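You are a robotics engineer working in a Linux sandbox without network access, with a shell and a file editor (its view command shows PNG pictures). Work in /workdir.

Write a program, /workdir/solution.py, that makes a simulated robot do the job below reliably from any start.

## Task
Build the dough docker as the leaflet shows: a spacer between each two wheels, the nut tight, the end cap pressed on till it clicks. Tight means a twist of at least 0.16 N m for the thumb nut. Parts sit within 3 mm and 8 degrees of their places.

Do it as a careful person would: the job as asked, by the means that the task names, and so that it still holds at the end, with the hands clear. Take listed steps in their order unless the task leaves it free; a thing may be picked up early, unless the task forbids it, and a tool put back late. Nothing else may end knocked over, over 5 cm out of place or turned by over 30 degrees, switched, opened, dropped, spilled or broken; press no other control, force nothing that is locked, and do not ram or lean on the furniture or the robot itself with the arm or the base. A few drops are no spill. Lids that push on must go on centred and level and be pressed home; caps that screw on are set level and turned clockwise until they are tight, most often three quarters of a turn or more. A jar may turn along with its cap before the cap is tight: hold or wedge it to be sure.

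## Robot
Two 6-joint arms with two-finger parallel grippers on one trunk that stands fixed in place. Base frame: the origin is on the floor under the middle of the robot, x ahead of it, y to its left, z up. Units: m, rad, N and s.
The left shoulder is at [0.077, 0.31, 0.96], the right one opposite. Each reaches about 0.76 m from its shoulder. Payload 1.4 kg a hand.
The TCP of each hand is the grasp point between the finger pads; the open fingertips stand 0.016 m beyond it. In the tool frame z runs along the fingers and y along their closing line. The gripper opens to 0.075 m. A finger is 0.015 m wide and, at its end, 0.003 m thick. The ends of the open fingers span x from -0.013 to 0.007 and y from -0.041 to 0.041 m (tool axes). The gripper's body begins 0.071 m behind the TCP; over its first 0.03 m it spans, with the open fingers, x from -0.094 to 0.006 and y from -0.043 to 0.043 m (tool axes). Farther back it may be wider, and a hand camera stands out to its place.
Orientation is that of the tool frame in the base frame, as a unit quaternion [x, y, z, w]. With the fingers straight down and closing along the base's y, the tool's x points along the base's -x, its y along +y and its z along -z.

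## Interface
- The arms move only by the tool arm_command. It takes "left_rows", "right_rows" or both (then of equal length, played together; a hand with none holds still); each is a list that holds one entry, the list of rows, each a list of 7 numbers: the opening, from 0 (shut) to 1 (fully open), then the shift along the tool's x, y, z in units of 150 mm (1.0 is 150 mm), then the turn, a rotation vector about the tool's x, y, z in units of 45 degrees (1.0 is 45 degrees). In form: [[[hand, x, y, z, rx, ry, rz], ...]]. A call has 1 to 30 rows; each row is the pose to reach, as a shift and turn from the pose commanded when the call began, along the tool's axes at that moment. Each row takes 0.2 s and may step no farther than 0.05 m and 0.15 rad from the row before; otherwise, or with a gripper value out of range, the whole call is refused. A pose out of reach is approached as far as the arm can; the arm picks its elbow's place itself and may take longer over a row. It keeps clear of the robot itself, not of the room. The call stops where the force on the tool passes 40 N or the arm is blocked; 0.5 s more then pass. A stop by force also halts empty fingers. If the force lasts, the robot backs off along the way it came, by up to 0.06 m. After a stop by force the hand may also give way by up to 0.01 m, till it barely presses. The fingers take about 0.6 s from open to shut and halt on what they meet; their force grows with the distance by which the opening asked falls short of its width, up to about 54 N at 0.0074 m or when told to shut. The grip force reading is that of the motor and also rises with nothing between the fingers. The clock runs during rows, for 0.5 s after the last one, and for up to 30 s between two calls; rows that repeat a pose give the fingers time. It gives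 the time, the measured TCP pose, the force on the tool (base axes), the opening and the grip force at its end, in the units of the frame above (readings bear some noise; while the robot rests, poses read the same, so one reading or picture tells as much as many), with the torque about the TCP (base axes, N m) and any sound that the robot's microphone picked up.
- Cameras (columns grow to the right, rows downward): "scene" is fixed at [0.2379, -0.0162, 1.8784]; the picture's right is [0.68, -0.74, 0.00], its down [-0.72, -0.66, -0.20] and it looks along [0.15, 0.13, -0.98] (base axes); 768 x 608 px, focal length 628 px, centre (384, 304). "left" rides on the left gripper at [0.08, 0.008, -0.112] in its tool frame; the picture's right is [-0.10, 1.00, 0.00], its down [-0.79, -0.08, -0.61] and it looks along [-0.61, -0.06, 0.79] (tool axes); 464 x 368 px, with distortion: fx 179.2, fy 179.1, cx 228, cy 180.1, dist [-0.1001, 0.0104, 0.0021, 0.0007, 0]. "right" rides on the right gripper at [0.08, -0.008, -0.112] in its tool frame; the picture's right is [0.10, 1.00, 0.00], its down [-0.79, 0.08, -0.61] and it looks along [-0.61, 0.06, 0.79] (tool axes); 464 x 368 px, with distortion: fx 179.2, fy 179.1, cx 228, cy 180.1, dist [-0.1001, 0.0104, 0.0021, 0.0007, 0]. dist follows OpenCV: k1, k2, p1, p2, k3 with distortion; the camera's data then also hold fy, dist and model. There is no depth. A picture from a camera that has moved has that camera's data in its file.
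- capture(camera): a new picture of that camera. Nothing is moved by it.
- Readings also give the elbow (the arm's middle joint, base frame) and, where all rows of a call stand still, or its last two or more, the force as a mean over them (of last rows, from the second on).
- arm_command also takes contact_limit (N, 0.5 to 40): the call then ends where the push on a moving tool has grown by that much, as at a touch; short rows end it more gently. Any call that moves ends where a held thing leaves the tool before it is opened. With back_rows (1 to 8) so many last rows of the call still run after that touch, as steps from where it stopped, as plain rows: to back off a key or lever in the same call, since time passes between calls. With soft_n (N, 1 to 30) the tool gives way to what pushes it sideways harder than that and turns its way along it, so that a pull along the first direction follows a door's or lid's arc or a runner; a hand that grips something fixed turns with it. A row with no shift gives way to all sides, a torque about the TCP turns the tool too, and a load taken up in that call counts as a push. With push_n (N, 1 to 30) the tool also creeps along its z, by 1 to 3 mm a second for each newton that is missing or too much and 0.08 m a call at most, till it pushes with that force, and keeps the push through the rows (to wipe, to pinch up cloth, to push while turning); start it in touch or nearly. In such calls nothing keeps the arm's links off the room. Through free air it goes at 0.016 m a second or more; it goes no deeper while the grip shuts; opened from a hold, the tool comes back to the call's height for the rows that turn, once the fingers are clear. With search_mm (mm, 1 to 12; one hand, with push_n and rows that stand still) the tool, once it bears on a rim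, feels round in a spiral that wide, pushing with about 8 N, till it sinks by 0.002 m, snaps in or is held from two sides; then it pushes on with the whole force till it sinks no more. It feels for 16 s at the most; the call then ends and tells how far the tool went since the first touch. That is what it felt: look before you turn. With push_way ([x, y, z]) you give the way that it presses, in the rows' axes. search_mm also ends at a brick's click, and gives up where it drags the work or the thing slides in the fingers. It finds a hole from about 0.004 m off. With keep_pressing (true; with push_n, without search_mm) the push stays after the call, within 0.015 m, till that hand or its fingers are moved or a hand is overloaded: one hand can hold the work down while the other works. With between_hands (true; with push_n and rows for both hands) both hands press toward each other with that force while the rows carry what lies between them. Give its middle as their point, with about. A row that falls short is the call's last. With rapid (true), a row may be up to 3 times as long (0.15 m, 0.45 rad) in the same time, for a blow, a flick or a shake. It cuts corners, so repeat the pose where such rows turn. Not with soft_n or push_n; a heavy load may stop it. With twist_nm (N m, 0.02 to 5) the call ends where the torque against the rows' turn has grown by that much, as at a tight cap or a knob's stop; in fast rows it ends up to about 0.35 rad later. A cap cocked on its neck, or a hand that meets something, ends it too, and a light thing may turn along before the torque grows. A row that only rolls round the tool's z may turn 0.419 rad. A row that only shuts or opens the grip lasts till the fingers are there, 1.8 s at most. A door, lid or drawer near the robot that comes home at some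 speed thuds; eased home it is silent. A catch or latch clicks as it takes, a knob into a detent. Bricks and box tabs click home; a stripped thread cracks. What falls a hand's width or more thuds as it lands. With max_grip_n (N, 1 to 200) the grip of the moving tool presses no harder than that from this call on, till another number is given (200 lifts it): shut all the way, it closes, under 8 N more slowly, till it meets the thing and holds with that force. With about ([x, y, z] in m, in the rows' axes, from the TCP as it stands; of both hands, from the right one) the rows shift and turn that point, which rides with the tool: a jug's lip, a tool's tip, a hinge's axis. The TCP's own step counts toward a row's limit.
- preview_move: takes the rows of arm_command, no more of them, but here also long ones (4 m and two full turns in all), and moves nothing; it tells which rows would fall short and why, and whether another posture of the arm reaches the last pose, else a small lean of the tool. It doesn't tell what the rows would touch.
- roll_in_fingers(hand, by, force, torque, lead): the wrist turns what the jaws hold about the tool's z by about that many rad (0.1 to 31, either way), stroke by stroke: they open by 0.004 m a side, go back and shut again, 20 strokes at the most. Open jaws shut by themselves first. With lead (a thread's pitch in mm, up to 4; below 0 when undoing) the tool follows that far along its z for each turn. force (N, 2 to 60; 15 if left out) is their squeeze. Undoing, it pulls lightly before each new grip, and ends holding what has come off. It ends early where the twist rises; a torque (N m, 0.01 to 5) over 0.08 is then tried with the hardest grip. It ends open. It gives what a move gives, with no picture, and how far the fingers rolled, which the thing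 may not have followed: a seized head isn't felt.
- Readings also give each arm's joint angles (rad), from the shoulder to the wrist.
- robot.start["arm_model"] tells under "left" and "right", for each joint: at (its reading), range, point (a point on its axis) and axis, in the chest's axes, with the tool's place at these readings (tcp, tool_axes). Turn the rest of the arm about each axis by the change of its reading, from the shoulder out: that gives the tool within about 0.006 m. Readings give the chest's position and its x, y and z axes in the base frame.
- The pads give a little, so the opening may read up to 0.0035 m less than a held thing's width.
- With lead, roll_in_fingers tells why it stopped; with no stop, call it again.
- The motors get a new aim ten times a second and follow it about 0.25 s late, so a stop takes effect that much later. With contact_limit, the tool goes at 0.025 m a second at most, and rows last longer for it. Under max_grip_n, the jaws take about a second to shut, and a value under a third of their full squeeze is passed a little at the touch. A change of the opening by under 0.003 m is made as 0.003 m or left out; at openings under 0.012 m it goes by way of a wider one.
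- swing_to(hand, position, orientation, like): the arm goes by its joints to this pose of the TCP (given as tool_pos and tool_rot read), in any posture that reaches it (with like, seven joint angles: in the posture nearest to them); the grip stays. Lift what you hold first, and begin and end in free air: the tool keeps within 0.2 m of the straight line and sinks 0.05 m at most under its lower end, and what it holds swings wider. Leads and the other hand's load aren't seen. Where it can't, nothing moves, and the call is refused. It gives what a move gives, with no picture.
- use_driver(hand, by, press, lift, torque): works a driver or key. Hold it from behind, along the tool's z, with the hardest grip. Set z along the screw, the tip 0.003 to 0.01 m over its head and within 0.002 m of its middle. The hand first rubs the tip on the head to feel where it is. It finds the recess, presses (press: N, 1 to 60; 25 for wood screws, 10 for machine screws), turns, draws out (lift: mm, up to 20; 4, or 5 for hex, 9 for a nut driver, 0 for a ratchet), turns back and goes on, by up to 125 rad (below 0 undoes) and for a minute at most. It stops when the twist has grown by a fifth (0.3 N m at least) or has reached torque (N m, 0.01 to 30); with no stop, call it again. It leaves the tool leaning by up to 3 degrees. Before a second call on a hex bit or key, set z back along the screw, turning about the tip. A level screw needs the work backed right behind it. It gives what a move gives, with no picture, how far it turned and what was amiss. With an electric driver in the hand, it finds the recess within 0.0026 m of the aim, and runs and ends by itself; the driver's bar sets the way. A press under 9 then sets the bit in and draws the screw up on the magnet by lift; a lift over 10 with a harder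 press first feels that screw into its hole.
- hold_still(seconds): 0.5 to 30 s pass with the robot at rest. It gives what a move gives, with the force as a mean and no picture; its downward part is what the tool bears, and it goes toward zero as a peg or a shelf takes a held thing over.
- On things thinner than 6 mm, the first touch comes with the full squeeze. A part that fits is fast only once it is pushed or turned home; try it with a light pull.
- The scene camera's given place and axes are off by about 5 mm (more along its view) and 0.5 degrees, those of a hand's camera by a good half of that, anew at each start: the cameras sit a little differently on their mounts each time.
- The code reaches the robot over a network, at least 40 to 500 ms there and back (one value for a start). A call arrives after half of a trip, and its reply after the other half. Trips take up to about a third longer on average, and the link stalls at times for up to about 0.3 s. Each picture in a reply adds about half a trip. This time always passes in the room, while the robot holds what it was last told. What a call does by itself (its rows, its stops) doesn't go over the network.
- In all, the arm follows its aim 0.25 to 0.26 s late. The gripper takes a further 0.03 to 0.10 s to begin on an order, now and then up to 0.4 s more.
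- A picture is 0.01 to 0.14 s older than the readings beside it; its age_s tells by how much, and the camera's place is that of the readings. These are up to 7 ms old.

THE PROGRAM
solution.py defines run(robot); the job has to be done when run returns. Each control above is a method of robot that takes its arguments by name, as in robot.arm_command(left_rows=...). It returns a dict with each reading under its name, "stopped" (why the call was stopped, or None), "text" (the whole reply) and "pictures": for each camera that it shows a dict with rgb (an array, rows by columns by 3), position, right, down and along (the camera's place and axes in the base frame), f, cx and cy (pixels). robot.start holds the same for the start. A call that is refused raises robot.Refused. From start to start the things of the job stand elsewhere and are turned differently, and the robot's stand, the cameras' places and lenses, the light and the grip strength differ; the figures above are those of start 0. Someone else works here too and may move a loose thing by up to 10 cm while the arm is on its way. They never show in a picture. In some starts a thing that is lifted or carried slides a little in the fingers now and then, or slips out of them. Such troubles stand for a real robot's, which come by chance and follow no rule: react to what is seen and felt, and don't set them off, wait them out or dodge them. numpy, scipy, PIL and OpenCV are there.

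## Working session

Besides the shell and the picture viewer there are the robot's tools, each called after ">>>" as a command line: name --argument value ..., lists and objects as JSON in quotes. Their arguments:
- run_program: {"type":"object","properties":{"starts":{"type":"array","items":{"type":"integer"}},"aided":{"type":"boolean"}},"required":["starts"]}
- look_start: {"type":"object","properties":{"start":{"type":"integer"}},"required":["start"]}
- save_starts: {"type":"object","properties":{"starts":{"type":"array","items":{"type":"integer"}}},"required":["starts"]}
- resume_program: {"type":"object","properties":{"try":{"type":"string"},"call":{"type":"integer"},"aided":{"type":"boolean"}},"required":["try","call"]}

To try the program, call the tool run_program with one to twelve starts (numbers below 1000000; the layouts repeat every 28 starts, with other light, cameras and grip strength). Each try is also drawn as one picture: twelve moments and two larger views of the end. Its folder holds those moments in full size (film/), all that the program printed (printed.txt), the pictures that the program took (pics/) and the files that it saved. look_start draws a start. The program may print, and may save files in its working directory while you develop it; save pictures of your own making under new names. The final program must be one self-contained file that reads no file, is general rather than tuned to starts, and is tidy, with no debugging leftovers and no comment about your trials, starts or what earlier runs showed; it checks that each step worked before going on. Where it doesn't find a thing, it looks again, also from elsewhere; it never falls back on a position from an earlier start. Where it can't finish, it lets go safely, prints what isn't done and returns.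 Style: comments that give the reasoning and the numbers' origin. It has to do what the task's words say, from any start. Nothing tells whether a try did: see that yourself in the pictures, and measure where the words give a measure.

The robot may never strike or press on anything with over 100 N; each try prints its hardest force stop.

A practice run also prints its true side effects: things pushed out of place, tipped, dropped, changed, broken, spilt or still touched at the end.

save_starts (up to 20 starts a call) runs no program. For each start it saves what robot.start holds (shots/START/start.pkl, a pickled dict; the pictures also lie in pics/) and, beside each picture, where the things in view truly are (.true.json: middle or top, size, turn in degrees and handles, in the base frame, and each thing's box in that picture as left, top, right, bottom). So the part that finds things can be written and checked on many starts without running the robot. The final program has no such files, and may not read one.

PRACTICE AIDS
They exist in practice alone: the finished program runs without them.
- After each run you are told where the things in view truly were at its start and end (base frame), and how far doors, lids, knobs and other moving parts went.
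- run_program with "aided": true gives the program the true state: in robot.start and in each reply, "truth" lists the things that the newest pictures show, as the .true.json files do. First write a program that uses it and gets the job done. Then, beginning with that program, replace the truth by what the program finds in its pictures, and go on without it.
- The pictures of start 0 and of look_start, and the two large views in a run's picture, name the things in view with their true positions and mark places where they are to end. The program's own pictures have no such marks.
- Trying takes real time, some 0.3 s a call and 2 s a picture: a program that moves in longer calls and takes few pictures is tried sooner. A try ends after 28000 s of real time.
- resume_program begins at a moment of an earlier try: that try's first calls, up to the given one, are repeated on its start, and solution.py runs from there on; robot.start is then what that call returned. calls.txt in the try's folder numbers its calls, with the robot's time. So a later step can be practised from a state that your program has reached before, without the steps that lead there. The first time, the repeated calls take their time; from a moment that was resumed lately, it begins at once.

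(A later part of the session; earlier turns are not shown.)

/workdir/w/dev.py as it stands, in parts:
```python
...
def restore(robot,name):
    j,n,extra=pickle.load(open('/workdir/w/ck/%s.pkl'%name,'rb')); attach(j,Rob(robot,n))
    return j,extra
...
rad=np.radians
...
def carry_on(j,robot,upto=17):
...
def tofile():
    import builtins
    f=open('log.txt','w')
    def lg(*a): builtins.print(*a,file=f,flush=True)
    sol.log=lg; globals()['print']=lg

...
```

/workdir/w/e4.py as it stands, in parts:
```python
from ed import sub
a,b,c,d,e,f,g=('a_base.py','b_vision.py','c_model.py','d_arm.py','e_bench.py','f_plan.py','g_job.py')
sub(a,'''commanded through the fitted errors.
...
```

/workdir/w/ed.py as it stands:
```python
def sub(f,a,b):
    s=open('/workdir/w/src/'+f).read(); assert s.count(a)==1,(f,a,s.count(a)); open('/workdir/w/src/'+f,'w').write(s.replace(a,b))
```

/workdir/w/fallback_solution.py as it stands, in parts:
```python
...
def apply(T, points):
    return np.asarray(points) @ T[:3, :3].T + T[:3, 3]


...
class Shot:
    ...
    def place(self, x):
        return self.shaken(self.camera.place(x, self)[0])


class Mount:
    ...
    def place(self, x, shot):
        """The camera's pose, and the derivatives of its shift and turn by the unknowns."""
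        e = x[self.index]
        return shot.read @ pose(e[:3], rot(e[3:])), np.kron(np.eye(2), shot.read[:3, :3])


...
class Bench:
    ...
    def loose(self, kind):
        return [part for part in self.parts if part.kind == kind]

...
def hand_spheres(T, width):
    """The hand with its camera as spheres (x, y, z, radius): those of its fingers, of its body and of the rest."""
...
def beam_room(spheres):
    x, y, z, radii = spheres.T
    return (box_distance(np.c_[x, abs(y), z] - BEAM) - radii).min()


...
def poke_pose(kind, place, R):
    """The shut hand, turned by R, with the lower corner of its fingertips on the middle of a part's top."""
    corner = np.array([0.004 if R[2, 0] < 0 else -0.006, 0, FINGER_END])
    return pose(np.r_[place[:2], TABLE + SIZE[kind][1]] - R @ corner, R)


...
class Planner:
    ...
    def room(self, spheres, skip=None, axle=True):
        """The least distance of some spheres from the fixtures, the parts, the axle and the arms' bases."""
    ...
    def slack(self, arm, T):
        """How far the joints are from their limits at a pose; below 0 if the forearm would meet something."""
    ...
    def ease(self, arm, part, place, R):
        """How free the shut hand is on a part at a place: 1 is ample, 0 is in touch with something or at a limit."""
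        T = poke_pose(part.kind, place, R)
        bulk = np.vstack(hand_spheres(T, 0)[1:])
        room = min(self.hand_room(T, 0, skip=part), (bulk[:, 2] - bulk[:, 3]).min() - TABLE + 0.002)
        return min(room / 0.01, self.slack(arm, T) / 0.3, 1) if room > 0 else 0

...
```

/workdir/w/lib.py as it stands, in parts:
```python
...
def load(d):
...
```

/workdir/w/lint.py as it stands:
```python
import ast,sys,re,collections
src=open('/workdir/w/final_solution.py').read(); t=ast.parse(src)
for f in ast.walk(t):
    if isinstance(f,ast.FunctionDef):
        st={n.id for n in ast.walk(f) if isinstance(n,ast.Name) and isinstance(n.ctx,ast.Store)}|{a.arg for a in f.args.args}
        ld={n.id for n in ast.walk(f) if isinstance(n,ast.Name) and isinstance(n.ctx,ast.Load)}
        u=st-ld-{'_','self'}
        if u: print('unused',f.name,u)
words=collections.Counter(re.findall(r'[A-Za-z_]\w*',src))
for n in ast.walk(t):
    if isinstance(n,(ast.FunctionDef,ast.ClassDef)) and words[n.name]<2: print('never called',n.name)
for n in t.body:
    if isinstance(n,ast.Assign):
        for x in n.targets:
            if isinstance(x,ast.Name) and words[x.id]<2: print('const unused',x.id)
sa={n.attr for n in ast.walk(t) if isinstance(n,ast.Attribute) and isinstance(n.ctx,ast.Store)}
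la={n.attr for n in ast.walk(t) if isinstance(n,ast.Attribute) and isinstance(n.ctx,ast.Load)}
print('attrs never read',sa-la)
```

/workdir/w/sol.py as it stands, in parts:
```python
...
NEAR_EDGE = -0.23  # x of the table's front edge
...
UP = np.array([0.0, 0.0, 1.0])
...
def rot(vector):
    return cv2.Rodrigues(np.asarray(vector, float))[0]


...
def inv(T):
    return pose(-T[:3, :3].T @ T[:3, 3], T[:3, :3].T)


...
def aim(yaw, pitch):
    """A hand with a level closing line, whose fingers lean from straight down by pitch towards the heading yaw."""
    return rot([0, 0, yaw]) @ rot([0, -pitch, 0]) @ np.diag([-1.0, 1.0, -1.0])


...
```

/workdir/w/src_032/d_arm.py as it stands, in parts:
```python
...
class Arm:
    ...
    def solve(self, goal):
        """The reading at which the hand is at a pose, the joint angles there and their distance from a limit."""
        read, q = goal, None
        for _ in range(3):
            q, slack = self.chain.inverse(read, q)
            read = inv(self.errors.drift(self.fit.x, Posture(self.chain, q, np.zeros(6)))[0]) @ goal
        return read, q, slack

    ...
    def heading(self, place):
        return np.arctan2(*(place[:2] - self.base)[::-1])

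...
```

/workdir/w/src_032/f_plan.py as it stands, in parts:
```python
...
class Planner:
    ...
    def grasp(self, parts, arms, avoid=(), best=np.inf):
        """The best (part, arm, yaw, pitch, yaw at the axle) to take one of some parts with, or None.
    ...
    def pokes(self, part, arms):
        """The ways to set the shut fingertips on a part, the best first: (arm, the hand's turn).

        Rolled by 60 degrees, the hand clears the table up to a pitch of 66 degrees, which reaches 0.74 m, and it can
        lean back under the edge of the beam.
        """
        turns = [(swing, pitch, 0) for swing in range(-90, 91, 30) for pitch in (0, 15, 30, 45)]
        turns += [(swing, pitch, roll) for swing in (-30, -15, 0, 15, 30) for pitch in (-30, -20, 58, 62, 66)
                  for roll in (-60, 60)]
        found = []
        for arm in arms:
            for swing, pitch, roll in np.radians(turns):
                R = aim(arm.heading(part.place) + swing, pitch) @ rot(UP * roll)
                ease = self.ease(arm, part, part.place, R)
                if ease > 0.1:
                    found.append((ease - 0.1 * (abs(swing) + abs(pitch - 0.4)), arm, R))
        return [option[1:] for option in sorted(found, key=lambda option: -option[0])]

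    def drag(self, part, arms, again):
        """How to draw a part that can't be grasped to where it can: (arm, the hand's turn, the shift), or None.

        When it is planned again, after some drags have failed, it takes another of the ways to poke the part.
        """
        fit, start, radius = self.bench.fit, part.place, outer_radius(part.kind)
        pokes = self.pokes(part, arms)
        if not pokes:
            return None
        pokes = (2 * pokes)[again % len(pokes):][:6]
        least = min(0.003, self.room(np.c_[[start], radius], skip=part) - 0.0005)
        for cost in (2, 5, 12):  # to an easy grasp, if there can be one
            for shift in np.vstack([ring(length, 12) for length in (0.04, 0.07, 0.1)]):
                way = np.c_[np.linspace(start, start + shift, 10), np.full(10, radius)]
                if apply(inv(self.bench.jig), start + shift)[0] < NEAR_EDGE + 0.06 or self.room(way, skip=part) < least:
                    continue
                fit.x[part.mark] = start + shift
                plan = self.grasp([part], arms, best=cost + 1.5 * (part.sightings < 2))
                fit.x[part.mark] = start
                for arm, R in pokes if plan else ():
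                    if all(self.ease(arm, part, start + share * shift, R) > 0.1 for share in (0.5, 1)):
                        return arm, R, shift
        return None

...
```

```bash
cd /workdir/w; cat > t64.py <<'EOF'
from dev import *
sol.log=lambda *a:None
j,n,_=pickle.load(open('ck/033_start378563_s13.pkl','rb')); b=j.bench; P=j.planner
w=b.loose('wheel')[0]; a=j.arms[0]
for swing,pitch,roll in [(s,p,r) for s in (-45,-30,-15,0,15,30,45) for p in (-50,-40,-35) for r in (-90,-60,-30,0,30,60,90)]:
    R=aim(a.heading(w.place)+rad(swing),rad(pitch))@rot(UP*rad(roll)); T=poke_pose('wheel',w.place,R)
    f,bo,re_=hand_spheres(T,0); _,q,sl=a.solve(T)
    e=P.ease(a,w,w.place,R)
    if e>0.3: print(swing,pitch,roll,'ease %.2f'%e,'room %.3f beam rest %.3f body %.3f'%(P.room(np.r_[f,bo,re_],skip=w),beam_room(re_),beam_room(bo)),'slack %.2f %.2f'%(sl,P.slack(a,T)),q)
EOF
python3 t64.py; cat t32.py; cat src/d_arm.py
```

```text
-45 -50 -90 ease 0.97 room 0.099 beam rest 0.080 body 0.040 slack 0.53 0.53 [-0.74  0.82  2.    1.01  2.03  1.2 ]
-45 -50 90 ease 0.78 room 0.081 beam rest 0.071 body 0.038 slack 0.30 0.30 [-0.49  0.78  2.15  0.97  1.85 -1.76]
-45 -40 -60 ease 0.78 room 0.096 beam rest 0.049 body 0.038 slack 0.70 0.70 [-0.74  0.72  2.1   0.84  1.96  0.61]
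-45 -40 -30 ease 1.00 room 0.084 beam rest 0.019 body 0.051 slack 0.70 0.70 [-0.68  0.76  2.09  0.83  1.92  0.14]
-45 -40 0 ease 0.89 room 0.098 beam rest 0.009 body 0.051 slack 0.71 0.71 [-0.61  0.77  2.11  0.82  1.88 -0.33]
-45 -40 30 ease 0.94 room 0.089 beam rest 0.049 body 0.039 slack 0.72 0.72 [-0.55  0.74  2.16  0.81  1.85 -0.8 ]
-45 -35 -30 ease 0.55 room 0.072 beam rest 0.006 body 0.045 slack 0.79 0.79 [-0.7   0.68  2.16  0.75  1.9   0.1 ]
-30 -50 -90 ease 1.00 room 0.096 beam rest 0.082 body 0.042 slack 0.46 0.46 [-0.86  0.85  1.94  1.08  1.93  1.31]
-30 -50 90 ease 1.00 room 0.098 beam rest 0.075 body 0.041 slack 0.40 0.40 [-0.61  0.82  2.05  1.04  1.74 -1.66]
-30 -40 -60 ease 0.93 room 0.099 beam rest 0.065 body 0.039 slack 0.63 0.63 [-0.86  0.75  2.05  0.9   1.88  0.73]
-30 -40 -30 ease 1.00 room 0.097 beam rest 0.028 body 0.054 slack 0.64 0.64 [-0.8   0.79  2.02  0.9   1.84  0.26]
-30 -40 0 ease 1.00 room 0.100 beam rest 0.011 body 0.055 slack 0.64 0.64 [-0.73  0.8   2.03  0.89  1.8  -0.21]
-30 -40 30 ease 1.00 room 0.102 beam rest 0.049 body 0.044 slack 0.65 0.65 [-0.67  0.78  2.07  0.88  1.76 -0.69]
-30 -35 -30 ease 1.00 room 0.084 beam rest 0.016 body 0.047 slack 0.72 0.72 [-0.81  0.71  2.1   0.81  1.82  0.23]
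-30 -35 30 ease 0.73 room 0.102 beam rest 0.043 body 0.037 slack 0.73 0.73 [-0.68  0.69  2.15  0.8   1.75 -0.71]
-15 -50 90 ease 1.00 room 0.106 beam rest 0.078 body 0.043 slack 0.44 0.44 [-0.73  0.85  1.98  1.1   1.64 -1.57]
-15 -40 -60 ease 0.99 room 0.100 beam rest 0.076 body 0.040 slack 0.59 0.59 [-0.97  0.77  2.02  0.94  1.79  0.85]
-15 -40 -30 ease 1.00 room 0.099 beam rest 0.035 body 0.055 slack 0.59 0.59 [-0.92  0.81  1.98  0.94  1.75  0.37]
-15 -40 0 ease 1.00 room 0.099 beam rest 0.012 body 0.057 slack 0.60 0.60 [-0.86  0.82  1.98  0.94  1.71 -0.1 ]
-15 -40 30 ease 1.00 room 0.101 beam rest 0.048 body 0.048 slack 0.60 0.60 [-0.8   0.8   2.01  0.93  1.67 -0.58]
-15 -40 60 ease 0.35 room 0.104 beam rest 0.076 body 0.033 slack 0.61 0.61 [-0.75  0.75  2.07  0.93  1.64 -1.07]
-15 -35 -60 ease 0.30 room 0.100 beam rest 0.066 body 0.033 slack 0.68 0.68 [-0.99  0.68  2.1   0.85  1.77  0.82]
-15 -35 -30 ease 1.00 room 0.096 beam rest 0.024 body 0.049 slack 0.68 0.68 [-0.93  0.73  2.06  0.86  1.74  0.35]
-15 -35 30 ease 1.00 room 0.100 beam rest 0.039 body 0.041 slack 0.69 0.69 [-0.8   0.72  2.09  0.85  1.67 -0.59]
0 -50 90 ease 1.00 room 0.106 beam rest 0.081 body 0.045 slack 0.41 0.41 [-0.86  0.86  1.93  1.12  1.53 -1.48]
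0 -40 -60 ease 0.99 room 0.102 beam rest 0.080 body 0.040 slack 0.58 0.58 [-1.09  0.77  2.01  0.96  1.7   0.96]
0 -40 -30 ease 1.00 room 0.100 beam rest 0.039 body 0.055 slack 0.58 0.58 [-1.04  0.82  1.97  0.96  1.66  0.48]
0 -40 0 ease 1.00 room 0.100 beam rest 0.013 body 0.059 slack 0.58 0.58 [-0.98  0.83  1.95  0.96  1.62  0.  ]
0 -40 30 ease 1.00 room 0.100 beam rest 0.044 body 0.051 slack 0.58 0.58 [-0.92  0.81  1.97  0.96  1.58 -0.47]
0 -40 60 ease 0.61 room 0.102 beam rest 0.078 body 0.036 slack 0.58 0.58 [-0.87  0.77  2.03  0.95  1.55 -0.96]
0 -35 -30 ease 1.00 room 0.099 beam rest 0.030 body 0.049 slack 0.66 0.66 [-1.05  0.73  2.05  0.87  1.66  0.47]
0 -35 30 ease 1.00 room 0.099 beam rest 0.033 body 0.044 slack 0.67 0.67 [-0.92  0.73  2.06  0.87  1.58 -0.47]
15 -50 90 ease 1.00 room 0.104 beam rest 0.083 body 0.046 slack 0.41 0.41 [-0.98  0.87  1.91  1.13  1.43 -1.39]
15 -40 -30 ease 1.00 room 0.101 beam rest 0.042 body 0.054 slack 0.59 0.59 [-1.17  0.81  1.98  0.95  1.57  0.58]
15 -40 0 ease 1.00 room 0.099 beam rest 0.014 body 0.061 slack 0.58 0.58 [-1.11  0.83  1.96  0.95  1.53  0.11]
15 -40 30 ease 1.00 room 0.099 beam rest 0.037 body 0.053 slack 0.58 0.58 [-1.04  0.81  1.97  0.95  1.49 -0.37]
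15 -40 60 ease 0.82 room 0.100 beam rest 0.073 body 0.038 slack 0.58 0.58 [-0.99  0.77  2.01  0.95  1.46 -0.85]
15 -35 -30 ease 1.00 room 0.100 beam rest 0.034 body 0.047 slack 0.67 0.67 [-1.16  0.72  2.07  0.86  1.58  0.59]
15 -35 30 ease 1.00 room 0.096 beam rest 0.025 body 0.047 slack 0.67 0.67 [-1.04  0.73  2.05  0.87  1.5  -0.36]
30 -50 90 ease 1.00 room 0.101 beam rest 0.084 body 0.046 slack 0.44 0.44 [-1.1   0.86  1.92  1.1   1.32 -1.3 ]
30 -40 -30 ease 1.00 room 0.102 beam rest 0.045 body 0.048 slack 0.62 0.62 [-1.29  0.78  2.03  0.92  1.48  0.69]
30 -40 0 ease 1.00 room 0.100 beam rest 0.014 body 0.060 slack 0.61 0.61 [-1.23  0.81  1.99  0.92  1.45  0.21]
30 -40 30 ease 1.00 room 0.097 beam rest 0.028 body 0.055 slack 0.61 0.61 [-1.16  0.8   1.99  0.93  1.41 -0.26]
30 -40 60 ease 0.95 room 0.099 beam rest 0.057 body 0.039 slack 0.61 0.61 [-1.11  0.76  2.03  0.93  1.37 -0.74]
30 -35 -30 ease 1.00 room 0.102 beam rest 0.037 body 0.041 slack 0.70 0.70 [-1.28  0.7   2.11  0.83  1.49  0.7 ]
30 -35 30 ease 1.00 room 0.084 beam rest 0.014 body 0.048 slack 0.69 0.69 [-1.15  0.72  2.07  0.84  1.42 -0.24]
45 -50 90 ease 1.00 room 0.099 beam rest 0.084 body 0.045 slack 0.49 0.49 [-1.23  0.83  1.96  1.05  1.22 -1.2 ]
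45 -40 0 ease 1.00 room 0.100 beam rest 0.013 body 0.053 slack 0.67 0.67 [-1.35  0.78  2.06  0.87  1.36  0.32]
45 -40 30 ease 1.00 room 0.084 beam rest 0.016 body 0.056 slack 0.66 0.66 [-1.29  0.77  2.04  0.87  1.32 -0.15]
45 -40 60 ease 1.00 room 0.096 beam rest 0.036 body 0.040 slack 0.66 0.66 [-1.23  0.73  2.07  0.88  1.28 -0.62]
from dev import *
import sol
sol.log=lambda *a:None
lay=pickle.load(open('layouts.pkl','rb'))
def mk(s):
    d=pickle.load(open(f'../shots/{s}/start.pkl','rb'))
    j=Job(Fake(d)); b=j.bench; og,yaw,parts=lay[s]
    b.jig=pose([*og,0],rot(UP*yaw))
    T=truth(s)
    for k,pl,*r in parts:
        y=[t[2] for t in T if np.linalg.norm(t[1]-pl)<0.003]
        p=Part(b.fit,k,pl,np.radians(y[0]) if y and y[0] is not None else 0); p.sightings=3; b.parts.append(p)
    j.arms=[a for a in j.arms if np.linalg.norm(b.axle(0)[:2]-a.base)<0.64]
    return j
if __name__=='__main__':
  for s in map(int,sys.argv[1:]) if len(sys.argv)>1 else range(28):
    j=mk(s); b=j.bench; out=''; t0=time.time()
    for k in ORDER:
        if not b.loose(k): out+=" missing "+k; b.stack(k); continue
        plan=j.planner.grasp(b.loose(k),j.arms)
        if plan is None: out+=' NONE-%s%s'%(k,[np.round(p.place[:2],2).tolist() for p in b.loose(k)]); b.parts.remove(b.loose(k)[0])
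        else:
            part,arm,yaw,pitch,ya=plan; sw=np.degrees(yaw-arm.heading(part.place)); b.parts.remove(part)
            room=j.planner.hand_room(grasp_pose(k,part.place,yaw,pitch),ready_width(k))*1000
            if abs(sw)>45 or pitch>0.8 or pitch<0.4 or room<4: out+=' %s%s:p%.0f,s%.0f,r%.0f'%(k[0],arm.side[0],np.degrees(pitch),sw,room)
        b.stack(k)
    a,p,y=j.planner.stroke(j.arms)
    print(s,''.join(a.side[0] for a in j.arms),out,'| stroke',len(y),'%.1fs'%(time.time()-t0))
# -------------------------------------------------------------------------------------------------------- arms

def between(A, B, share):
    """The pose that lies a share of the way from A to B."""
    R = A[:3, :3] @ rot(share * rotvec(A[:3, :3].T @ B[:3, :3]))
    return pose(A[:3, 3] + share * (B[:3, 3] - A[:3, 3]), R)


def steps(A, B, stride):
    """Poses from A (left out) to B, no farther apart than a stride (m) or 0.13 rad (a row allows 0.15)."""
    n = int(np.ceil(max(np.linalg.norm(B[:3, 3] - A[:3, 3]) / stride,
                        np.linalg.norm(rotvec(A[:3, :3].T @ B[:3, :3])) / 0.13, 1e-9)))
    return [between(A, B, (i + 1) / n) for i in range(n)]


def camera_pose(picture):
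    axes = np.c_[picture['right'], picture['down'], picture['along']]
    return pose(picture['position'], Rotation.from_matrix(axes).as_matrix())


class Arm:
    """One arm. Poses are true ones, except where a name says that they are as read or as commanded."""
    # The given places of the cameras, in the tool frame.
    CAMERA = {'left': pose([0.0802, 0.0079, -0.1116], rot([-0.4959, -0.5473, 1.6017])),
              'right': pose([0.0799, -0.0077, -0.1116], rot([-0.5332, -0.4836, 1.4158]))}
    MOST_LAG = np.array([0.015] * 3 + [0.05] * 3)  # a hand that misses by more has been hindered

    def __init__(self, robot, side, fit):
        self.robot, self.side, self.fit, self.camera = robot, side, fit, self.CAMERA[side]
        self.chain = Chain(robot.start['arm_model'][side], np.round(robot.start['chest position'], 3))
        self.errors = ArmErrors(fit)
        self.base = self.chain.points[0, :2]
        self.q, self.ways, self.opening, self.shot = self.chain.rest, np.zeros(6), OPEN, None
        self.held, self.on_axle, self.clicked = None, False, False
        self.note(robot.start)
        self.commanded, self.goal, self.in_step, self.stopped = self.read, None, False, None
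        # How the hand misses its aim, over the table and at the axle: a shift and a turn, outwards, sideways and up.
        self.lags = np.array([[0, 0, -0.002, 0, 0, 0], [0, 0.001, -0.002, 0, 0, 0]])

    def note(self, reply):
        side = self.side
        q = np.array(reply[side + '_joint angles'])[Chain.JOINTS]
        self.ways = np.clip(self.ways + (q - self.q) / 0.003, -1, 1)
        self.q, self.width, self.reply = q, reply[side + '_grip_width'], reply
        self.read = pose(reply[side + '_tool_pos'], Rotation.from_quat(reply[side + '_tool_rot']).as_matrix())
        self.torque = np.array(reply[side + '_wrist_torque'])  # DEV
        self.force, self.shot = np.array(reply[side + '_force']), None

    def posture(self):
        return Posture(self.chain, self.q, self.ways)

    def tool(self):
        """Where the hand is: by its picture, if it has taken one here, as that pose is the finest reading."""
        if self.shot is None:
            return self.errors.drift(self.fit.x, self.posture())[0] @ self.read
        return self.shot.place(self.fit.x) @ inv(self.mounted())

    def mounted(self):
        """The camera's true pose in the tool frame."""
        e = self.fit.x[self.errors.mount.index]
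        return self.camera @ pose(e[:3], rot(e[3:]))

    def solve(self, goal):
        """The reading at which the hand is at a pose, the joint angles there and their distance from a limit."""
        read, q = goal, None
        for _ in range(3):
            q, slack = self.chain.inverse(read, q)
            read = inv(self.errors.drift(self.fit.x, Posture(self.chain, q, np.zeros(6)))[0]) @ goal
        return read, q, slack

    def play(self, commands, openings=None, **options):
        """Send poses as rows, one each, and tell why the arm stopped, if it did."""
        openings = [self.opening] * len(commands) if openings is None else openings
        for i in range(0, len(commands), 30):
            rows = []
            for T, opening in zip(commands[i:i + 30], openings[i:i + 30]):
                step = inv(self.commanded) @ T
                rows.append([float(v) for v in (np.clip(opening / OPEN, 0, 1), *step[:3, 3] / 0.15,
                                                *rotvec(step[:3, :3]) / (np.pi / 4))])
            reply = self.robot.arm_command(**{self.side + '_rows': [rows]}, **options)
            self.note(reply)
            self.clicked |= bool(re.search(r'heard:.*(snap|click)', reply['text']))
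            self.sounds = ' '.join(re.findall(r'heard: (.*)', reply['text']))  # DEV
            stopped = reply['stopped'] or ('out of reach' if 'out of reach' in reply['text'] else None)
            if stopped == 'out of reach': log('short', reply['text'].split('out of reach')[1].split('\n')[0])
            if 'leant' in reply['text']: log('! leant', reply['text'].split('\n')[-1])
            self.commanded, self.opening = T, opening
            if stopped:
                self.commanded, self.in_step = self.read, False
                return stopped
        return None

    def resync(self):
        """Rows count from the arm's aim, which no reading gives; a swing to where the hand is makes it known."""
        if not self.in_step:
            here = self.read
            try:
                self.note(self.robot.swing_to(hand=self.side, position=here[:3, 3].tolist(),
                                              orientation=Rotation.from_matrix(here[:3, :3]).as_quat().tolist(),
                                              like=[float(a) for a in self.reply[self.side + '_joint angles']]))
                self.commanded, self.in_step = here, True
            except self.robot.Refused:
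                pass

    def heading(self, place):
        return np.arctan2(*(place[:2] - self.base)[::-1])

    def lag(self, goal):
        """The lag that holds near a pose, and the axes in which it counts."""
        return self.lags[int(goal[2, 3] > 0.8)], rot(UP * self.heading(goal[:3, 3]))

    def command(self, goal):
        lag, axes = self.lag(goal)
        return self.solve(pose(goal[:3, 3] - axes @ lag[:3], rot(-axes @ lag[3:]) @ goal[:3, :3]))[0]

    def move(self, *goals, stride=0.03, **options):
        """Go through some poses in straight lines."""
        commands = [self.commanded]
        for goal in goals:
            commands += steps(commands[-1], self.command(goal), stride)
        self.goal = goals[-1]
        self.stopped = self.play(commands[1:], **options)
        return self.stopped

    def miss(self, goal=None, yaw=None):
        """How far the hand is from a pose, or from its last goal: outwards or along a heading, sideways and up."""
        goal = self.goal if goal is None else goal
        return (self.tool() - goal)[:3, 3] @ (self.lag(goal)[1] if yaw is None else rot(UP * yaw))

    def learn(self, sideways=1.0):
        """Allow in the next moves for what the hand has missed its goal by, in free air."""
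        lag, axes = self.lag(self.goal)
        if not self.stopped:
            lag += np.r_[self.miss() * [1, sideways, 1], rotvec(self.tool()[:3, :3] @ self.goal[:3, :3].T) @ axes]
            lag.clip(-self.MOST_LAG, self.MOST_LAG, out=lag)

    def run_in(self, goal):
        """A way down to a pose from one side. Friction then always holds the joints back alike, to 0.4 mm."""
        axes = self.lag(goal)[1]
        return [shifted(goal, axes @ [0, side, up]) for side, up in
                ((0.008, 0.016), (0.008, 0.014), (0.004, 0.009), (0, 0.004), (0, 0))]

    def grip(self, opening, **options):
        self.opening = opening
        return self.play([self.commanded] * 2, **options)

    def yaw(self):
        return heading_of(self.tool())

    def solids(self, tool=None):
        """The hand as convex point sets, for what it hides in a picture."""
        tool = self.tool() if tool is None else tool
        body = [(x, y, z) for x in (0.008, -0.094) for y in (-0.06, 0.06) for z in (-0.052, -0.1)]
        fingers = finger_solids(-1, self.width) + finger_solids(1, self.width)
        return [apply(tool, s) for s in fingers + [body]]
```

```bash
cd /workdir/w; cat src/e_bench.py; ls /workdir/runs | tail -20
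```

```text
# --------------------------------------------------------------------------------------------- the work bench

def box(x0, x1, y0, y1, z0, z1):
    return np.array([(x, y, z) for x in (x0, x1) for y in (y0, y1) for z in (z0, z1)])


class Part:
    def __init__(self, fit, kind, place, yaw):
        self.fit, self.kind, self.yaw, self.sightings = fit, kind, yaw, 0
        self.mark = fit.unknowns([*place[:2], TABLE + SIZE[kind][1] / 2], [0.05, 0.05, 0.0001])

    @property
    def place(self):
        return self.fit.x[self.mark]


class Bench:
    """What is known of the table, the jig and the arms, and the looking that keeps it up to date."""

    def __init__(self, robot):
        self.robot, self.fit = robot, Fit()
        self.arms = {side: Arm(robot, side, self.fit) for side in ('left', 'right')}
        self.overhead = Mount(self.fit, 0.006, 0.01)  # given as off by about 5 mm and 0.5 degrees
        self.parts, self.screws, self.jig = [], {}, None
        # How far the axle stands from the jig's origin. Kept like this, it follows when the fit moves the whole scene.
        self.creep, self.creep_cov = np.zeros(2), np.eye(2) * 0.0012 ** 2
        self.stacked, self.tops = [], [FOOT]  # the kinds on the axle, and the height of each one's top
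        self.fingertips, self.casts = {}, {}

    def axle(self, z):
        """The point of the axle's middle line at a height."""
        return np.r_[self.jig[:2, 3] + self.creep, z]

    def stack_top(self):
        return self.tops[-1]

    def stack(self, kind):
        self.stacked.append(kind)
        self.tops.append(RESTS.get(kind, self.stack_top()) + SIZE[kind][1])

    def unstack(self):
        self.stacked.pop()
        self.tops.pop()

    def loose(self, kind):
        return [part for part in self.parts if part.kind == kind]

    def lay(self, kind, place, yaw):
        """Note a part that a hand has left at about a place."""
        self.parts.append(Part(self.fit, kind, place, yaw))

    def jig_solids(self):
        solids = [box(0.035, 0.058, -0.008, 0.008, TABLE, 0.834), box(0.055, 0.17, -0.014, 0.014, 0.81, 0.84),
                  box(0.105, 0.162, -0.022, 0.022, TABLE, 0.825),
                  np.r_[ring(0.004) + UP * FOOT, ring(0.004) + UP * TIP]]
        if self.stacked:
            radius = max(map(outer_radius, self.stacked))
            solids.append(np.r_[ring(radius) + UP * FOOT, ring(radius) + UP * self.stack_top()])
        return [apply(self.jig, s) for s in solids]

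    def weight(self, view, place, pixels=0.2):
        """A pixel's weight: the matching's own scatter, and 0.15 mm for what the models leave out."""
        scale = view.lens.K[0, 0] / np.linalg.norm(place - view.T[:3, 3])
        return np.eye(2) / np.hypot(pixels, 0.00015 * scale)

    def look(self, arm=None, picture=None):
        """Take a picture with a hand's camera or the overhead one, and fit it in."""
        name = arm.side if arm else 'scene'
        picture = picture or self.robot.capture(camera=name)['pictures'][name]
        if arm:
            shot = arm.shot = Shot(arm.errors, Lens(picture), camera_pose(picture), arm.posture())
        else:
            shot = Shot(self.overhead, Lens(picture), camera_pose(picture))
        self.fit.shots.append(shot)
        view = View(picture, shot.place(self.fit.x), self.casts.get(name, WOOD))
        self.casts[name] = view.cast
        for again in range(3):
            self.mask(view, arm)
            found = view.loose_parts()
            shot.seen, shot.settled = [], False
            self.fit.solve(1 if again else 0)
            pairs = self.fit.pair(shot, [p.mark for p in self.parts], [p.kind for p in self.parts], found)
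            for i, k in pairs.items():
                part = self.parts[k]
                shot.seen.append((part.mark, found[i]['uv'],
                                  self.weight(view, part.place, 0.2 if found[i]['clean'] else 0.8)))
            self.fit.solve(2 if len(self.fit.shots) < 30 else 1)
            before, view.T = view.T, shot.place(self.fit.x)
            if np.linalg.norm(rotvec(before[:3, :3].T @ view.T[:3, :3])) < 0.01:
                break
        self.mask(view, arm)
        self.update_parts(view, shot, found, pairs)
        self.update_jig(view, shot)
        if arm:
            self.fit_mount(view, arm)
        self.fit.solve(1)
        view.T = shot.place(self.fit.x)
        if arm:
            self.update_axle(view, arm)
        return view

    def mask(self, view, arm, jig=True, held=True):
        """Mark what the hands, the parts in them and the jig hide."""
        view.hidden[:] = 0
        for other in self.arms.values():
            tool = view.T @ inv(arm.mounted()) if other is arm else other.tool()
            solids = other.solids(tool)
            if other.held and (held or other is not arm):
                solids += [apply(tool @ other.held.pose, s) for s in part_solids(other.held.kind)]
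            view.hide([s for s in solids if other is arm or view.shows(s, -60).all()])
        if jig and self.jig is not None:
            view.hide(self.jig_solids())

    def update_parts(self, view, shot, found, pairs):
        """Parts that are gone from their places are struck off, and those in new places are added."""
        kept = set()
        for i, k in list(pairs.items()):
            part = self.parts[k]
            off = np.linalg.norm(view.px(part.place) - found[i]['uv'])
            if found[i]['clean'] and off * self.weight(view, part.place)[0, 0] > 5:
                shot.seen = [s for s in shot.seen if s[0] is not part.mark]
                del pairs[i]
                continue
            kept.add(k)
            if found[i]['clean']:
                part.yaw, part.sightings = found[i]['yaw'], part.sightings + 1
        fresh = [(f, view.hit(f['uv'], TABLE + SIZE[f['kind']][1] / 2)) for i, f in enumerate(found) if i not in pairs]
        parts = []
        for k, part in enumerate(self.parts):
            spots = part.place + ring(SIZE[part.kind][0] * 0.7, 8)
            bare = view.shows(spots).all() and sample(view.wood, view.px(spots)).mean() > 0.8
            taken = any(f['clean'] and np.linalg.norm(place - part.place) < 0.012 for f, place in fresh)
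            if k in kept or not (bare or taken):
                parts.append(part)
        for f, place in fresh:
            if self.on_table(place) and all(np.linalg.norm(place - part.place) > 0.012 for part in parts):
                part = Part(self.fit, f['kind'], place, f['yaw'])
                part.sightings = int(f['clean'])
                shot.seen.append((part.mark, f['uv'], self.weight(view, place, 0.2 if f['clean'] else 0.8)))
                parts.append(part)
        self.parts = parts

    def recognise(self, view, arm, part):
        """Whether a hand's new picture shows a part. Before a ground of its colour it is found only by its place."""
        if any(seen[0] is part.mark for seen in arm.shot.seen):
            return True
        uv, score = view.match(part.kind, pose(part.place), part.yaw)
        log('! direct match %.2f' % score)
        if score > 0.7:
            arm.shot.seen.append((part.mark, uv, self.weight(view, part.place, 0.5)))
            self.fit.solve(1)
        return score > 0.7

    def on_table(self, place):
        """Whether a part can lie at a place: what seems to lie behind the leaflets is printed on them."""
        if self.jig is None:
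            return True
        x, y, _ = apply(inv(self.jig), place)
        covered = any(x0 + 0.02 < x < x1 and y0 + 0.02 < y < y1 - 0.02 for x0, x1, y0, y1, _ in ROOM)
        return -0.35 < x < 0.4 and not covered

    def update_jig(self, view, shot):
        """The four screws of the jig's plate give its exact pose, and stay in sight when the loose parts are gone."""
        if len(self.screws) < 2:
            rough = view.jig()
            self.jig = self.jig if rough is None else rough
            if self.jig is None:
                return
        for i, place in enumerate(apply(self.jig, SCREWS)):
            uv = view.screw(self.fit.x[self.screws[i]], 0.003) if i in self.screws else view.screw(place, 0.01)
            if uv is not None:
                if i not in self.screws:
                    self.screws[i] = self.fit.unknowns(view.hit(uv, place[2]), [0.02, 0.02, 0.001])
                shot.seen.append((self.screws[i], uv, self.weight(view, place, 0.25)))
        if len(self.screws) >= 2:
            given = np.array(SCREWS)[list(self.screws)] @ [1, 1j, 0]
            seen = self.fit.x[list(self.screws.values())] @ [1, 1j, 0]
            yaw = np.angle(np.vdot(given - given.mean(), seen - seen.mean()))
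            origin = seen.mean() - given.mean() * np.exp(1j * yaw)
            self.jig = pose([origin.real, origin.imag, 0], rot(UP * yaw))

    def update_axle(self, view, arm):
        """The frame lies loose in its jig and creeps when it is touched, so the axle is followed from close by."""
        if self.jig is None or arm.on_axle or np.linalg.norm(self.axle(TIP) - view.T[:3, 3]) > 0.21:
            return
        self.mask(view, arm, jig=False)
        self.unsettle(0.0002)
        if self.stacked and self.stacked[-1] != 'wheel':
            # The top part has 0.7 mm of play, but it keeps a short bare end from being mistaken for something behind.
            top = self.top_part(view)
            if top is not None:
                ahead = np.r_[(top - view.T[:3, 3])[:2], 0] / np.linalg.norm((top - view.T[:3, 3])[:2])
                self.axle_seen(self.axle(0), [(way, way @ (top - self.axle(0)), spread) for way, spread in
                                              ((np.cross(ahead, UP), 0.0005), (ahead, 0.0015))])
        self.axle_seen(self.axle(0), view.rod(self.axle(0), self.creep_cov, self.stack_top() + 0.006))

    def axle_seen(self, start, offsets):
        """A Kalman step for each (direction, offset from the start, spread)."""
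        for way, offset, spread in offsets:
            way, surprise = way[:2], offset - way @ (self.axle(0) - start)
            variance = way @ self.creep_cov @ way + spread ** 2
            log('   rod', '%.2f of %.2f' % (surprise * 1000, variance ** 0.5 * 1000))
            if surprise ** 2 > 16 * variance:  # four spreads off: believed only if the next pictures say so too
                self.unsettle(0.001)
                continue
            gain, axes = self.creep_cov @ way / variance, self.jig[:2, :2]
            self.creep = axes @ np.clip((self.creep + gain * surprise) @ axes, *FRAME_PLAY)
            self.creep_cov = self.creep_cov - np.outer(gain, gain) * variance

    def top_part(self, view, level=-1):
        """The middle of the stack's top part as a picture shows it, or None. Level -2 takes the one under it as top."""
        kind = self.stacked[level]
        z = self.tops[level] - SIZE[kind][1] / 2
        uv, score = view.match(kind, pose(self.axle(z)), rod=self.axle(TIP))
        log('   top', kind, '%.2f' % score)
        return view.hit(uv, z) if score > 0.8 else None

    def share_shown(self, view, level):
        """How much of the upper face of the part at a level of the stack has that part's colour in a picture."""
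        return sample(view.maps[self.stacked[level]], view.px(self.axle(self.tops[level]) + ring(0.0075))).mean()

    def shows_as_top(self, view, level):
        """Whether a picture shows the part at a level of the stack in its place, with nothing on it."""
        if self.stacked[level] != 'wheel':
            place = self.top_part(view, level)
            return place is not None and np.linalg.norm((place - self.axle(0))[:2]) < 0.006
        # Lower wheels and the leaflet are as white as a wheel, but only this one hides the part under it.
        log('   face %.2f %.2f' % (self.share_shown(view, level), self.share_shown(view, level - 1)))
        return self.share_shown(view, level) > 0.6 and self.share_shown(view, level - 1) < 0.25

    def top_is_there(self, view, arm):
        """Whether the last part has arrived in its place on the stack; None if the picture does not tell."""
        self.mask(view, arm, jig=False)
        if view.shows(self.axle(self.stack_top()) + ring(0.012, 8)).all():
            if self.shows_as_top(view, -1):
                return True
            if self.shows_as_top(view, -2) if len(self.stacked) > 1 else self.share_shown(view, -1) < 0.15:
                return False
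        return None

    def unsettle(self, by=0.0007):
        """Allow for the frame having shifted since it was last seen."""
        self.creep_cov = self.creep_cov + np.eye(2) * by ** 2

    def fit_mount(self, view, arm):
        """The fingertips show how the camera sits on its hand."""
        done = [s for s in self.fit.shots if s.camera is arm.errors.mount]
        if len(done) >= 6 or arm.opening < OPEN or arm.width < OPEN - 0.001:
            return
        shot = Shot(arm.errors.mount, view.lens, arm.camera)
        for sign in (-1, 1):
            found = view.fingertip(view.T @ inv(arm.mounted()), sign, OPEN)
            if found:
                if (arm.side, sign) not in self.fingertips:
                    self.fingertips[arm.side, sign] = self.fit.unknowns(found[0], [0.0002] * 3)
                shot.seen.append((self.fingertips[arm.side, sign], found[1], np.eye(2) / 0.3))
        if shot.seen:
            self.fit.shots.append(shot)


031_start295656
031_start307158
031_start308286
031_start387140
031_start398205
031_start6075
031_start819058
032_start307350
032_start336145
032_start364057
032_start367773
032_start378563
032_start42364
032_start533667
032_start551082
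032_start578358
032_start665576
032_start705999
032_start764168
033_start378563
```

```bash
cd /workdir/w; python3 - <<'EOF'
from ed import sub
sub('f_plan.py','''        Rolled by 60 degrees, the hand clears the table up to a pitch of 66 degrees, which reaches 0.74 m, and it can
        lean back under the edge of the beam.
        """
        turns = [(swing, pitch, 0) for swing in range(-90, 91, 30) for pitch in (0, 15, 30, 45)]
        turns += [(swing, pitch, roll) for swing in (-30, -15, 0, 15, 30) for pitch in (-30, -20, 58, 62, 66)
                  for roll in (-60, 60)]
''','''        Rolled by 60 degrees, the hand clears the table up to a pitch of 66 degrees, which reaches 0.74 m. Rolled a
        little, it can also lean back far enough to reach under the edge of the beam.
        """
        turns = [(swing, pitch, 0) for swing in range(-90, 91, 30) for pitch in (0, 15, 30, 45)]
        turns += [(swing, pitch, way * roll) for swing in (-30, -15, 0, 15, 30) for way in (-1, 1)
                  for pitch, roll in ((-40, 30), (-30, 60), (-20, 60), (58, 60), (62, 60), (66, 60))]
''')
EOF
python3 final.py; python3 lint.py; cat > t64.py <<'EOF'
from dev import *
sol.log=lambda *a:None
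j,n,_=pickle.load(open('ck/033_start378563_s13.pkl','rb')); b=j.bench; P=j.planner
w=b.loose('wheel')[0]; a=j.arms[0]; p0=w.place.copy()
for dy in np.arange(0.08,-0.09,-0.02):
    row=''
    for dx in np.arange(-0.06,0.11,0.02):
        b.fit.x[w.mark]=p0+[dx,dy,0]
        if apply(inv(b.jig),w.place)[0]<NEAR_EDGE+0.02: row+='   .    '; continue
        g=P.grasp([w],j.arms)
        if g: row+=' G%4.0f  '%np.degrees(g[2]-a.heading(w.place)); continue
        d=P.drag(w,j.arms,0)
        row+=' %+3.0f%+3.0f '%(d[2][0]*100,d[2][1]*100) if d else '  NONE  '
    print('%.2f'%(p0[1]+dy),row,flush=True)
EOF
time python3 t64.py; nproc
```

```text
1791 lines
attrs never read set()
0.51  G -77   G -72   G  41   G  45   G  49   G -55   G  21   G  24   G  27  
0.49   +2 +3   +3 +2   +3 +2   +3 +2   +4 +0  G -88   G  24   G  27   G  30  
0.47   +4 +6   +2 +3   +0 +4   +0 +4   +3 +2   +4 +0  G  27   G  30   G  33  
0.45   +0 +7   +4 +6   +4 +6   +7 +0   +7 +0   +4 +0   +4 +0  G -39   G -36  
0.43   +5 +9   +5 +9   +9 +5  +10 +0   +6 +3   +3 +2   +4 +0  G  73   G  40  
0.41   NONE    NONE    +0+10  +10 +0   +6 +3   +7 +0   +4 +0  G  78   G  44  
0.39    .      NONE    NONE   +10 +0  +10 +0   +7 +0   +4 +0  G  82   G  49  
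0.37    .       .      NONE    +9 +5  +10 +0   +7 +0   +4 +0  G  88   G -54  
0.35    .       .       .      +9 +5  +10 +0   +6 +3   +7 +0   +4 +0  G  59  
2
real	0m18.600s
user	0m18.699s
sys	0m0.092s
```

```bash
cd /workdir/w; python3 - <<'EOF'
from ed import sub
sub('f_plan.py','for length in (0.04, 0.07, 0.1)]','for length in (0.04, 0.07, 0.1, 0.14)]')
EOF
python3 final.py; python3 lint.py; time python3 t64.py
cat > /workdir/solution.py <<'EOF'
import sys; sys.path.insert(0,'/workdir/w')
from dev import *
def run(robot):
    tofile()
    j,_=restore(robot,'033_start378563_s13')
    carry_on(j,robot,upto=14)
EOF
```

```text
1791 lines
attrs never read set()
0.51  G -77   G -72   G  41   G  45   G  49   G -55   G  21   G  24   G  27  
0.49   +2 +3   +3 +2   +3 +2   +3 +2   +4 +0  G -88   G  24   G  27   G  30  
0.47   +4 +6   +2 +3   +0 +4   +0 +4   +3 +2   +4 +0  G  27   G  30   G  33  
0.45   +0 +7   +4 +6   +4 +6   +7 +0   +7 +0   +4 +0   +4 +0  G -39   G -36  
0.43   +5 +9   +5 +9   +9 +5  +10 +0   +6 +3   +3 +2   +4 +0  G  73   G  40  
0.41   NONE    NONE    +0+10  +10 +0   +6 +3   +7 +0   +4 +0  G  78   G  44  
0.39    .      NONE    NONE   +10 +0  +10 +0   +7 +0   +4 +0  G  82   G  49  
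0.37    .       .      NONE    +7+12  +10 +0   +7 +0   +4 +0  G  88   G -54  
0.35    .       .       .      +7+12  +10 +0   +6 +3   +7 +0   +4 +0  G  59  
real	0m20.519s
user	0m20.581s
sys	0m0.099s
```

>>> resume_program --try "033_start378563" --call 213

```text
start 378563: the program ran to its end; ended at 355 s after 25 calls; force stops 0; side effects: none; picture: runs/034_start378563/film.png
truly, at the start (base frame, m): brass bush middle [0.599, 0.263, 0.744], turned -83.0 degrees; pin wheel middle [0.479, 0.525, 0.744], turned -11.0 degrees; blue spacer middle [0.552, 0.314, 0.744], turned -39.0 degrees; pin wheel middle [0.345, 0.567, 0.744], turned 19.0 degrees; blue spacer middle [0.524, 0.355, 0.744], turned -72.0 degrees; pin wheel middle [0.425, 0.448, 0.744], turned 25.0 degrees; blue spacer middle [0.576, 0.227, 0.744], turned 48.0 degrees; pin wheel middle [0.232, 0.502, 0.744], turned 51.0 degrees; blue spacer middle [0.493, 0.235, 0.744], turned 39.0 degrees; pin wheel middle [0.378, 0.319, 0.744], turned 65.0 degrees; blue spacer middle [0.445, 0.164, 0.744], turned 75.0 degrees; pin wheel middle [0.168, 0.439, 0.744], turned 73.0 degrees; blue spacer middle [0.345, 0.237, 0.744], turned 116.0 degrees; pin wheel middle [0.298, 0.416, 0.744], turned 133.0 degrees; brass bush middle [0.522, 0.142, 0.744], turned 16.0 degrees; thumb nut middle [0.588, 0.41, 0.746], turned 31.0 degrees
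truly, at the end (base frame, m): brass bush middle [0.599, 0.263, 0.744], turned -83.0 degrees; pin wheel middle [0.44, 0.368, 0.842], turned 10.0 degrees; pin wheel middle [0.44, 0.368, 0.774], turned -27.0 degrees; pin wheel middle [0.44, 0.368, 0.858], turned 84.0 degrees; pin wheel middle [0.44, 0.368, 0.825], turned 33.0 degrees; pin wheel middle [0.44, 0.368, 0.791], turned 79.0 degrees; pin wheel middle [0.44, 0.368, 0.875], turned 10.0 degrees; pin wheel middle [0.44, 0.368, 0.808], turned 81.0 degrees; thumb nut middle [0.588, 0.41, 0.746], turned 31.0 degrees; red end cap middle [0.607, 0.322, 0.747], turned 25.0 degrees; docker frame middle [0.494, 0.423, 0.832], turned -45.0 degrees; leaflet middle [0.546, 0.692, 0.873], turned -46.0 degrees; pink box lid flap middle [0.107, 0.626, 0.741], turned to 0.0 degrees (shut 90.0, open 0.0); pink box lid middle [0.038, 0.695, 0.741], turned to 0.0 degrees (shut 90.0, open 0.0)
truly, parts that move: pink box lid flap turns from 90 (shut) to 0 (open) degrees: 0 at the start, 0 to 0 on the way, 0 at the end; pink box lid turns from 90 (shut) to 0 (open) degrees: 0 at the start, 0 to 0 on the way, 0 at the end
```

```bash
cd /workdir/runs/034_start378563; cat log.txt | cut -c1-220; ls pics
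```

```text
! no plan wheel [array([0.16, 0.43, 0.74])]
drag wheel [0.16 0.43 0.74] left [  93.62 -104.75   10.45] [0.1 0.  0. ]
! direct match 0.97
over [-2.31  0.94 -3.27]
drag down [-3.22 -0.91 -2.17] [0.2 1.1 4. ]
drag end [-8.91 -1.07 -1.51] [-2.4 -2.6  4.1]
   top spacer 0.00
--- wheel left [0.26 0.43 0.74] [73.47 30.    9.42] t 327.4
over [ 1.25 -0.22 -0.71]
over [0.42 1.18 0.85]
down [ 0.56 -0.52 -0.22]
grasp off [ 0.47  0.24 -0.25] width 31.2
held px [-0.87  0.48] score 0.96
held [ 5.58 -0.7  14.49]
   top spacer 0.98
   rod -0.55 of 0.62
   rod 0.34 of 1.56
   rod -0.39 of 0.50
   rod 0.38 of 0.72
hover [0.36 0.46 0.26] off [0.2  0.14 0.26] axle [432.27 362.32]
peck [-1.75  0.6 ] [ 0.31  0.41 -0.6 ]
step [ 1.05 -0.55 -0.95]
low [ 0.6  -0.4   0.02]
   rod 0.71 of 0.86
   face 1.00 0.01
CK s14 call 237
BUILT 14
248_left.json
248_left.png
251_scene.json
251_scene.png
253_left.json
253_left.png
257_left.json
257_left.png
260_left.json
260_left.png
262_left.json
262_left.png
265_left.json
265_left.png
268_left.json
268_left.png
275_left.json
275_left.png
```

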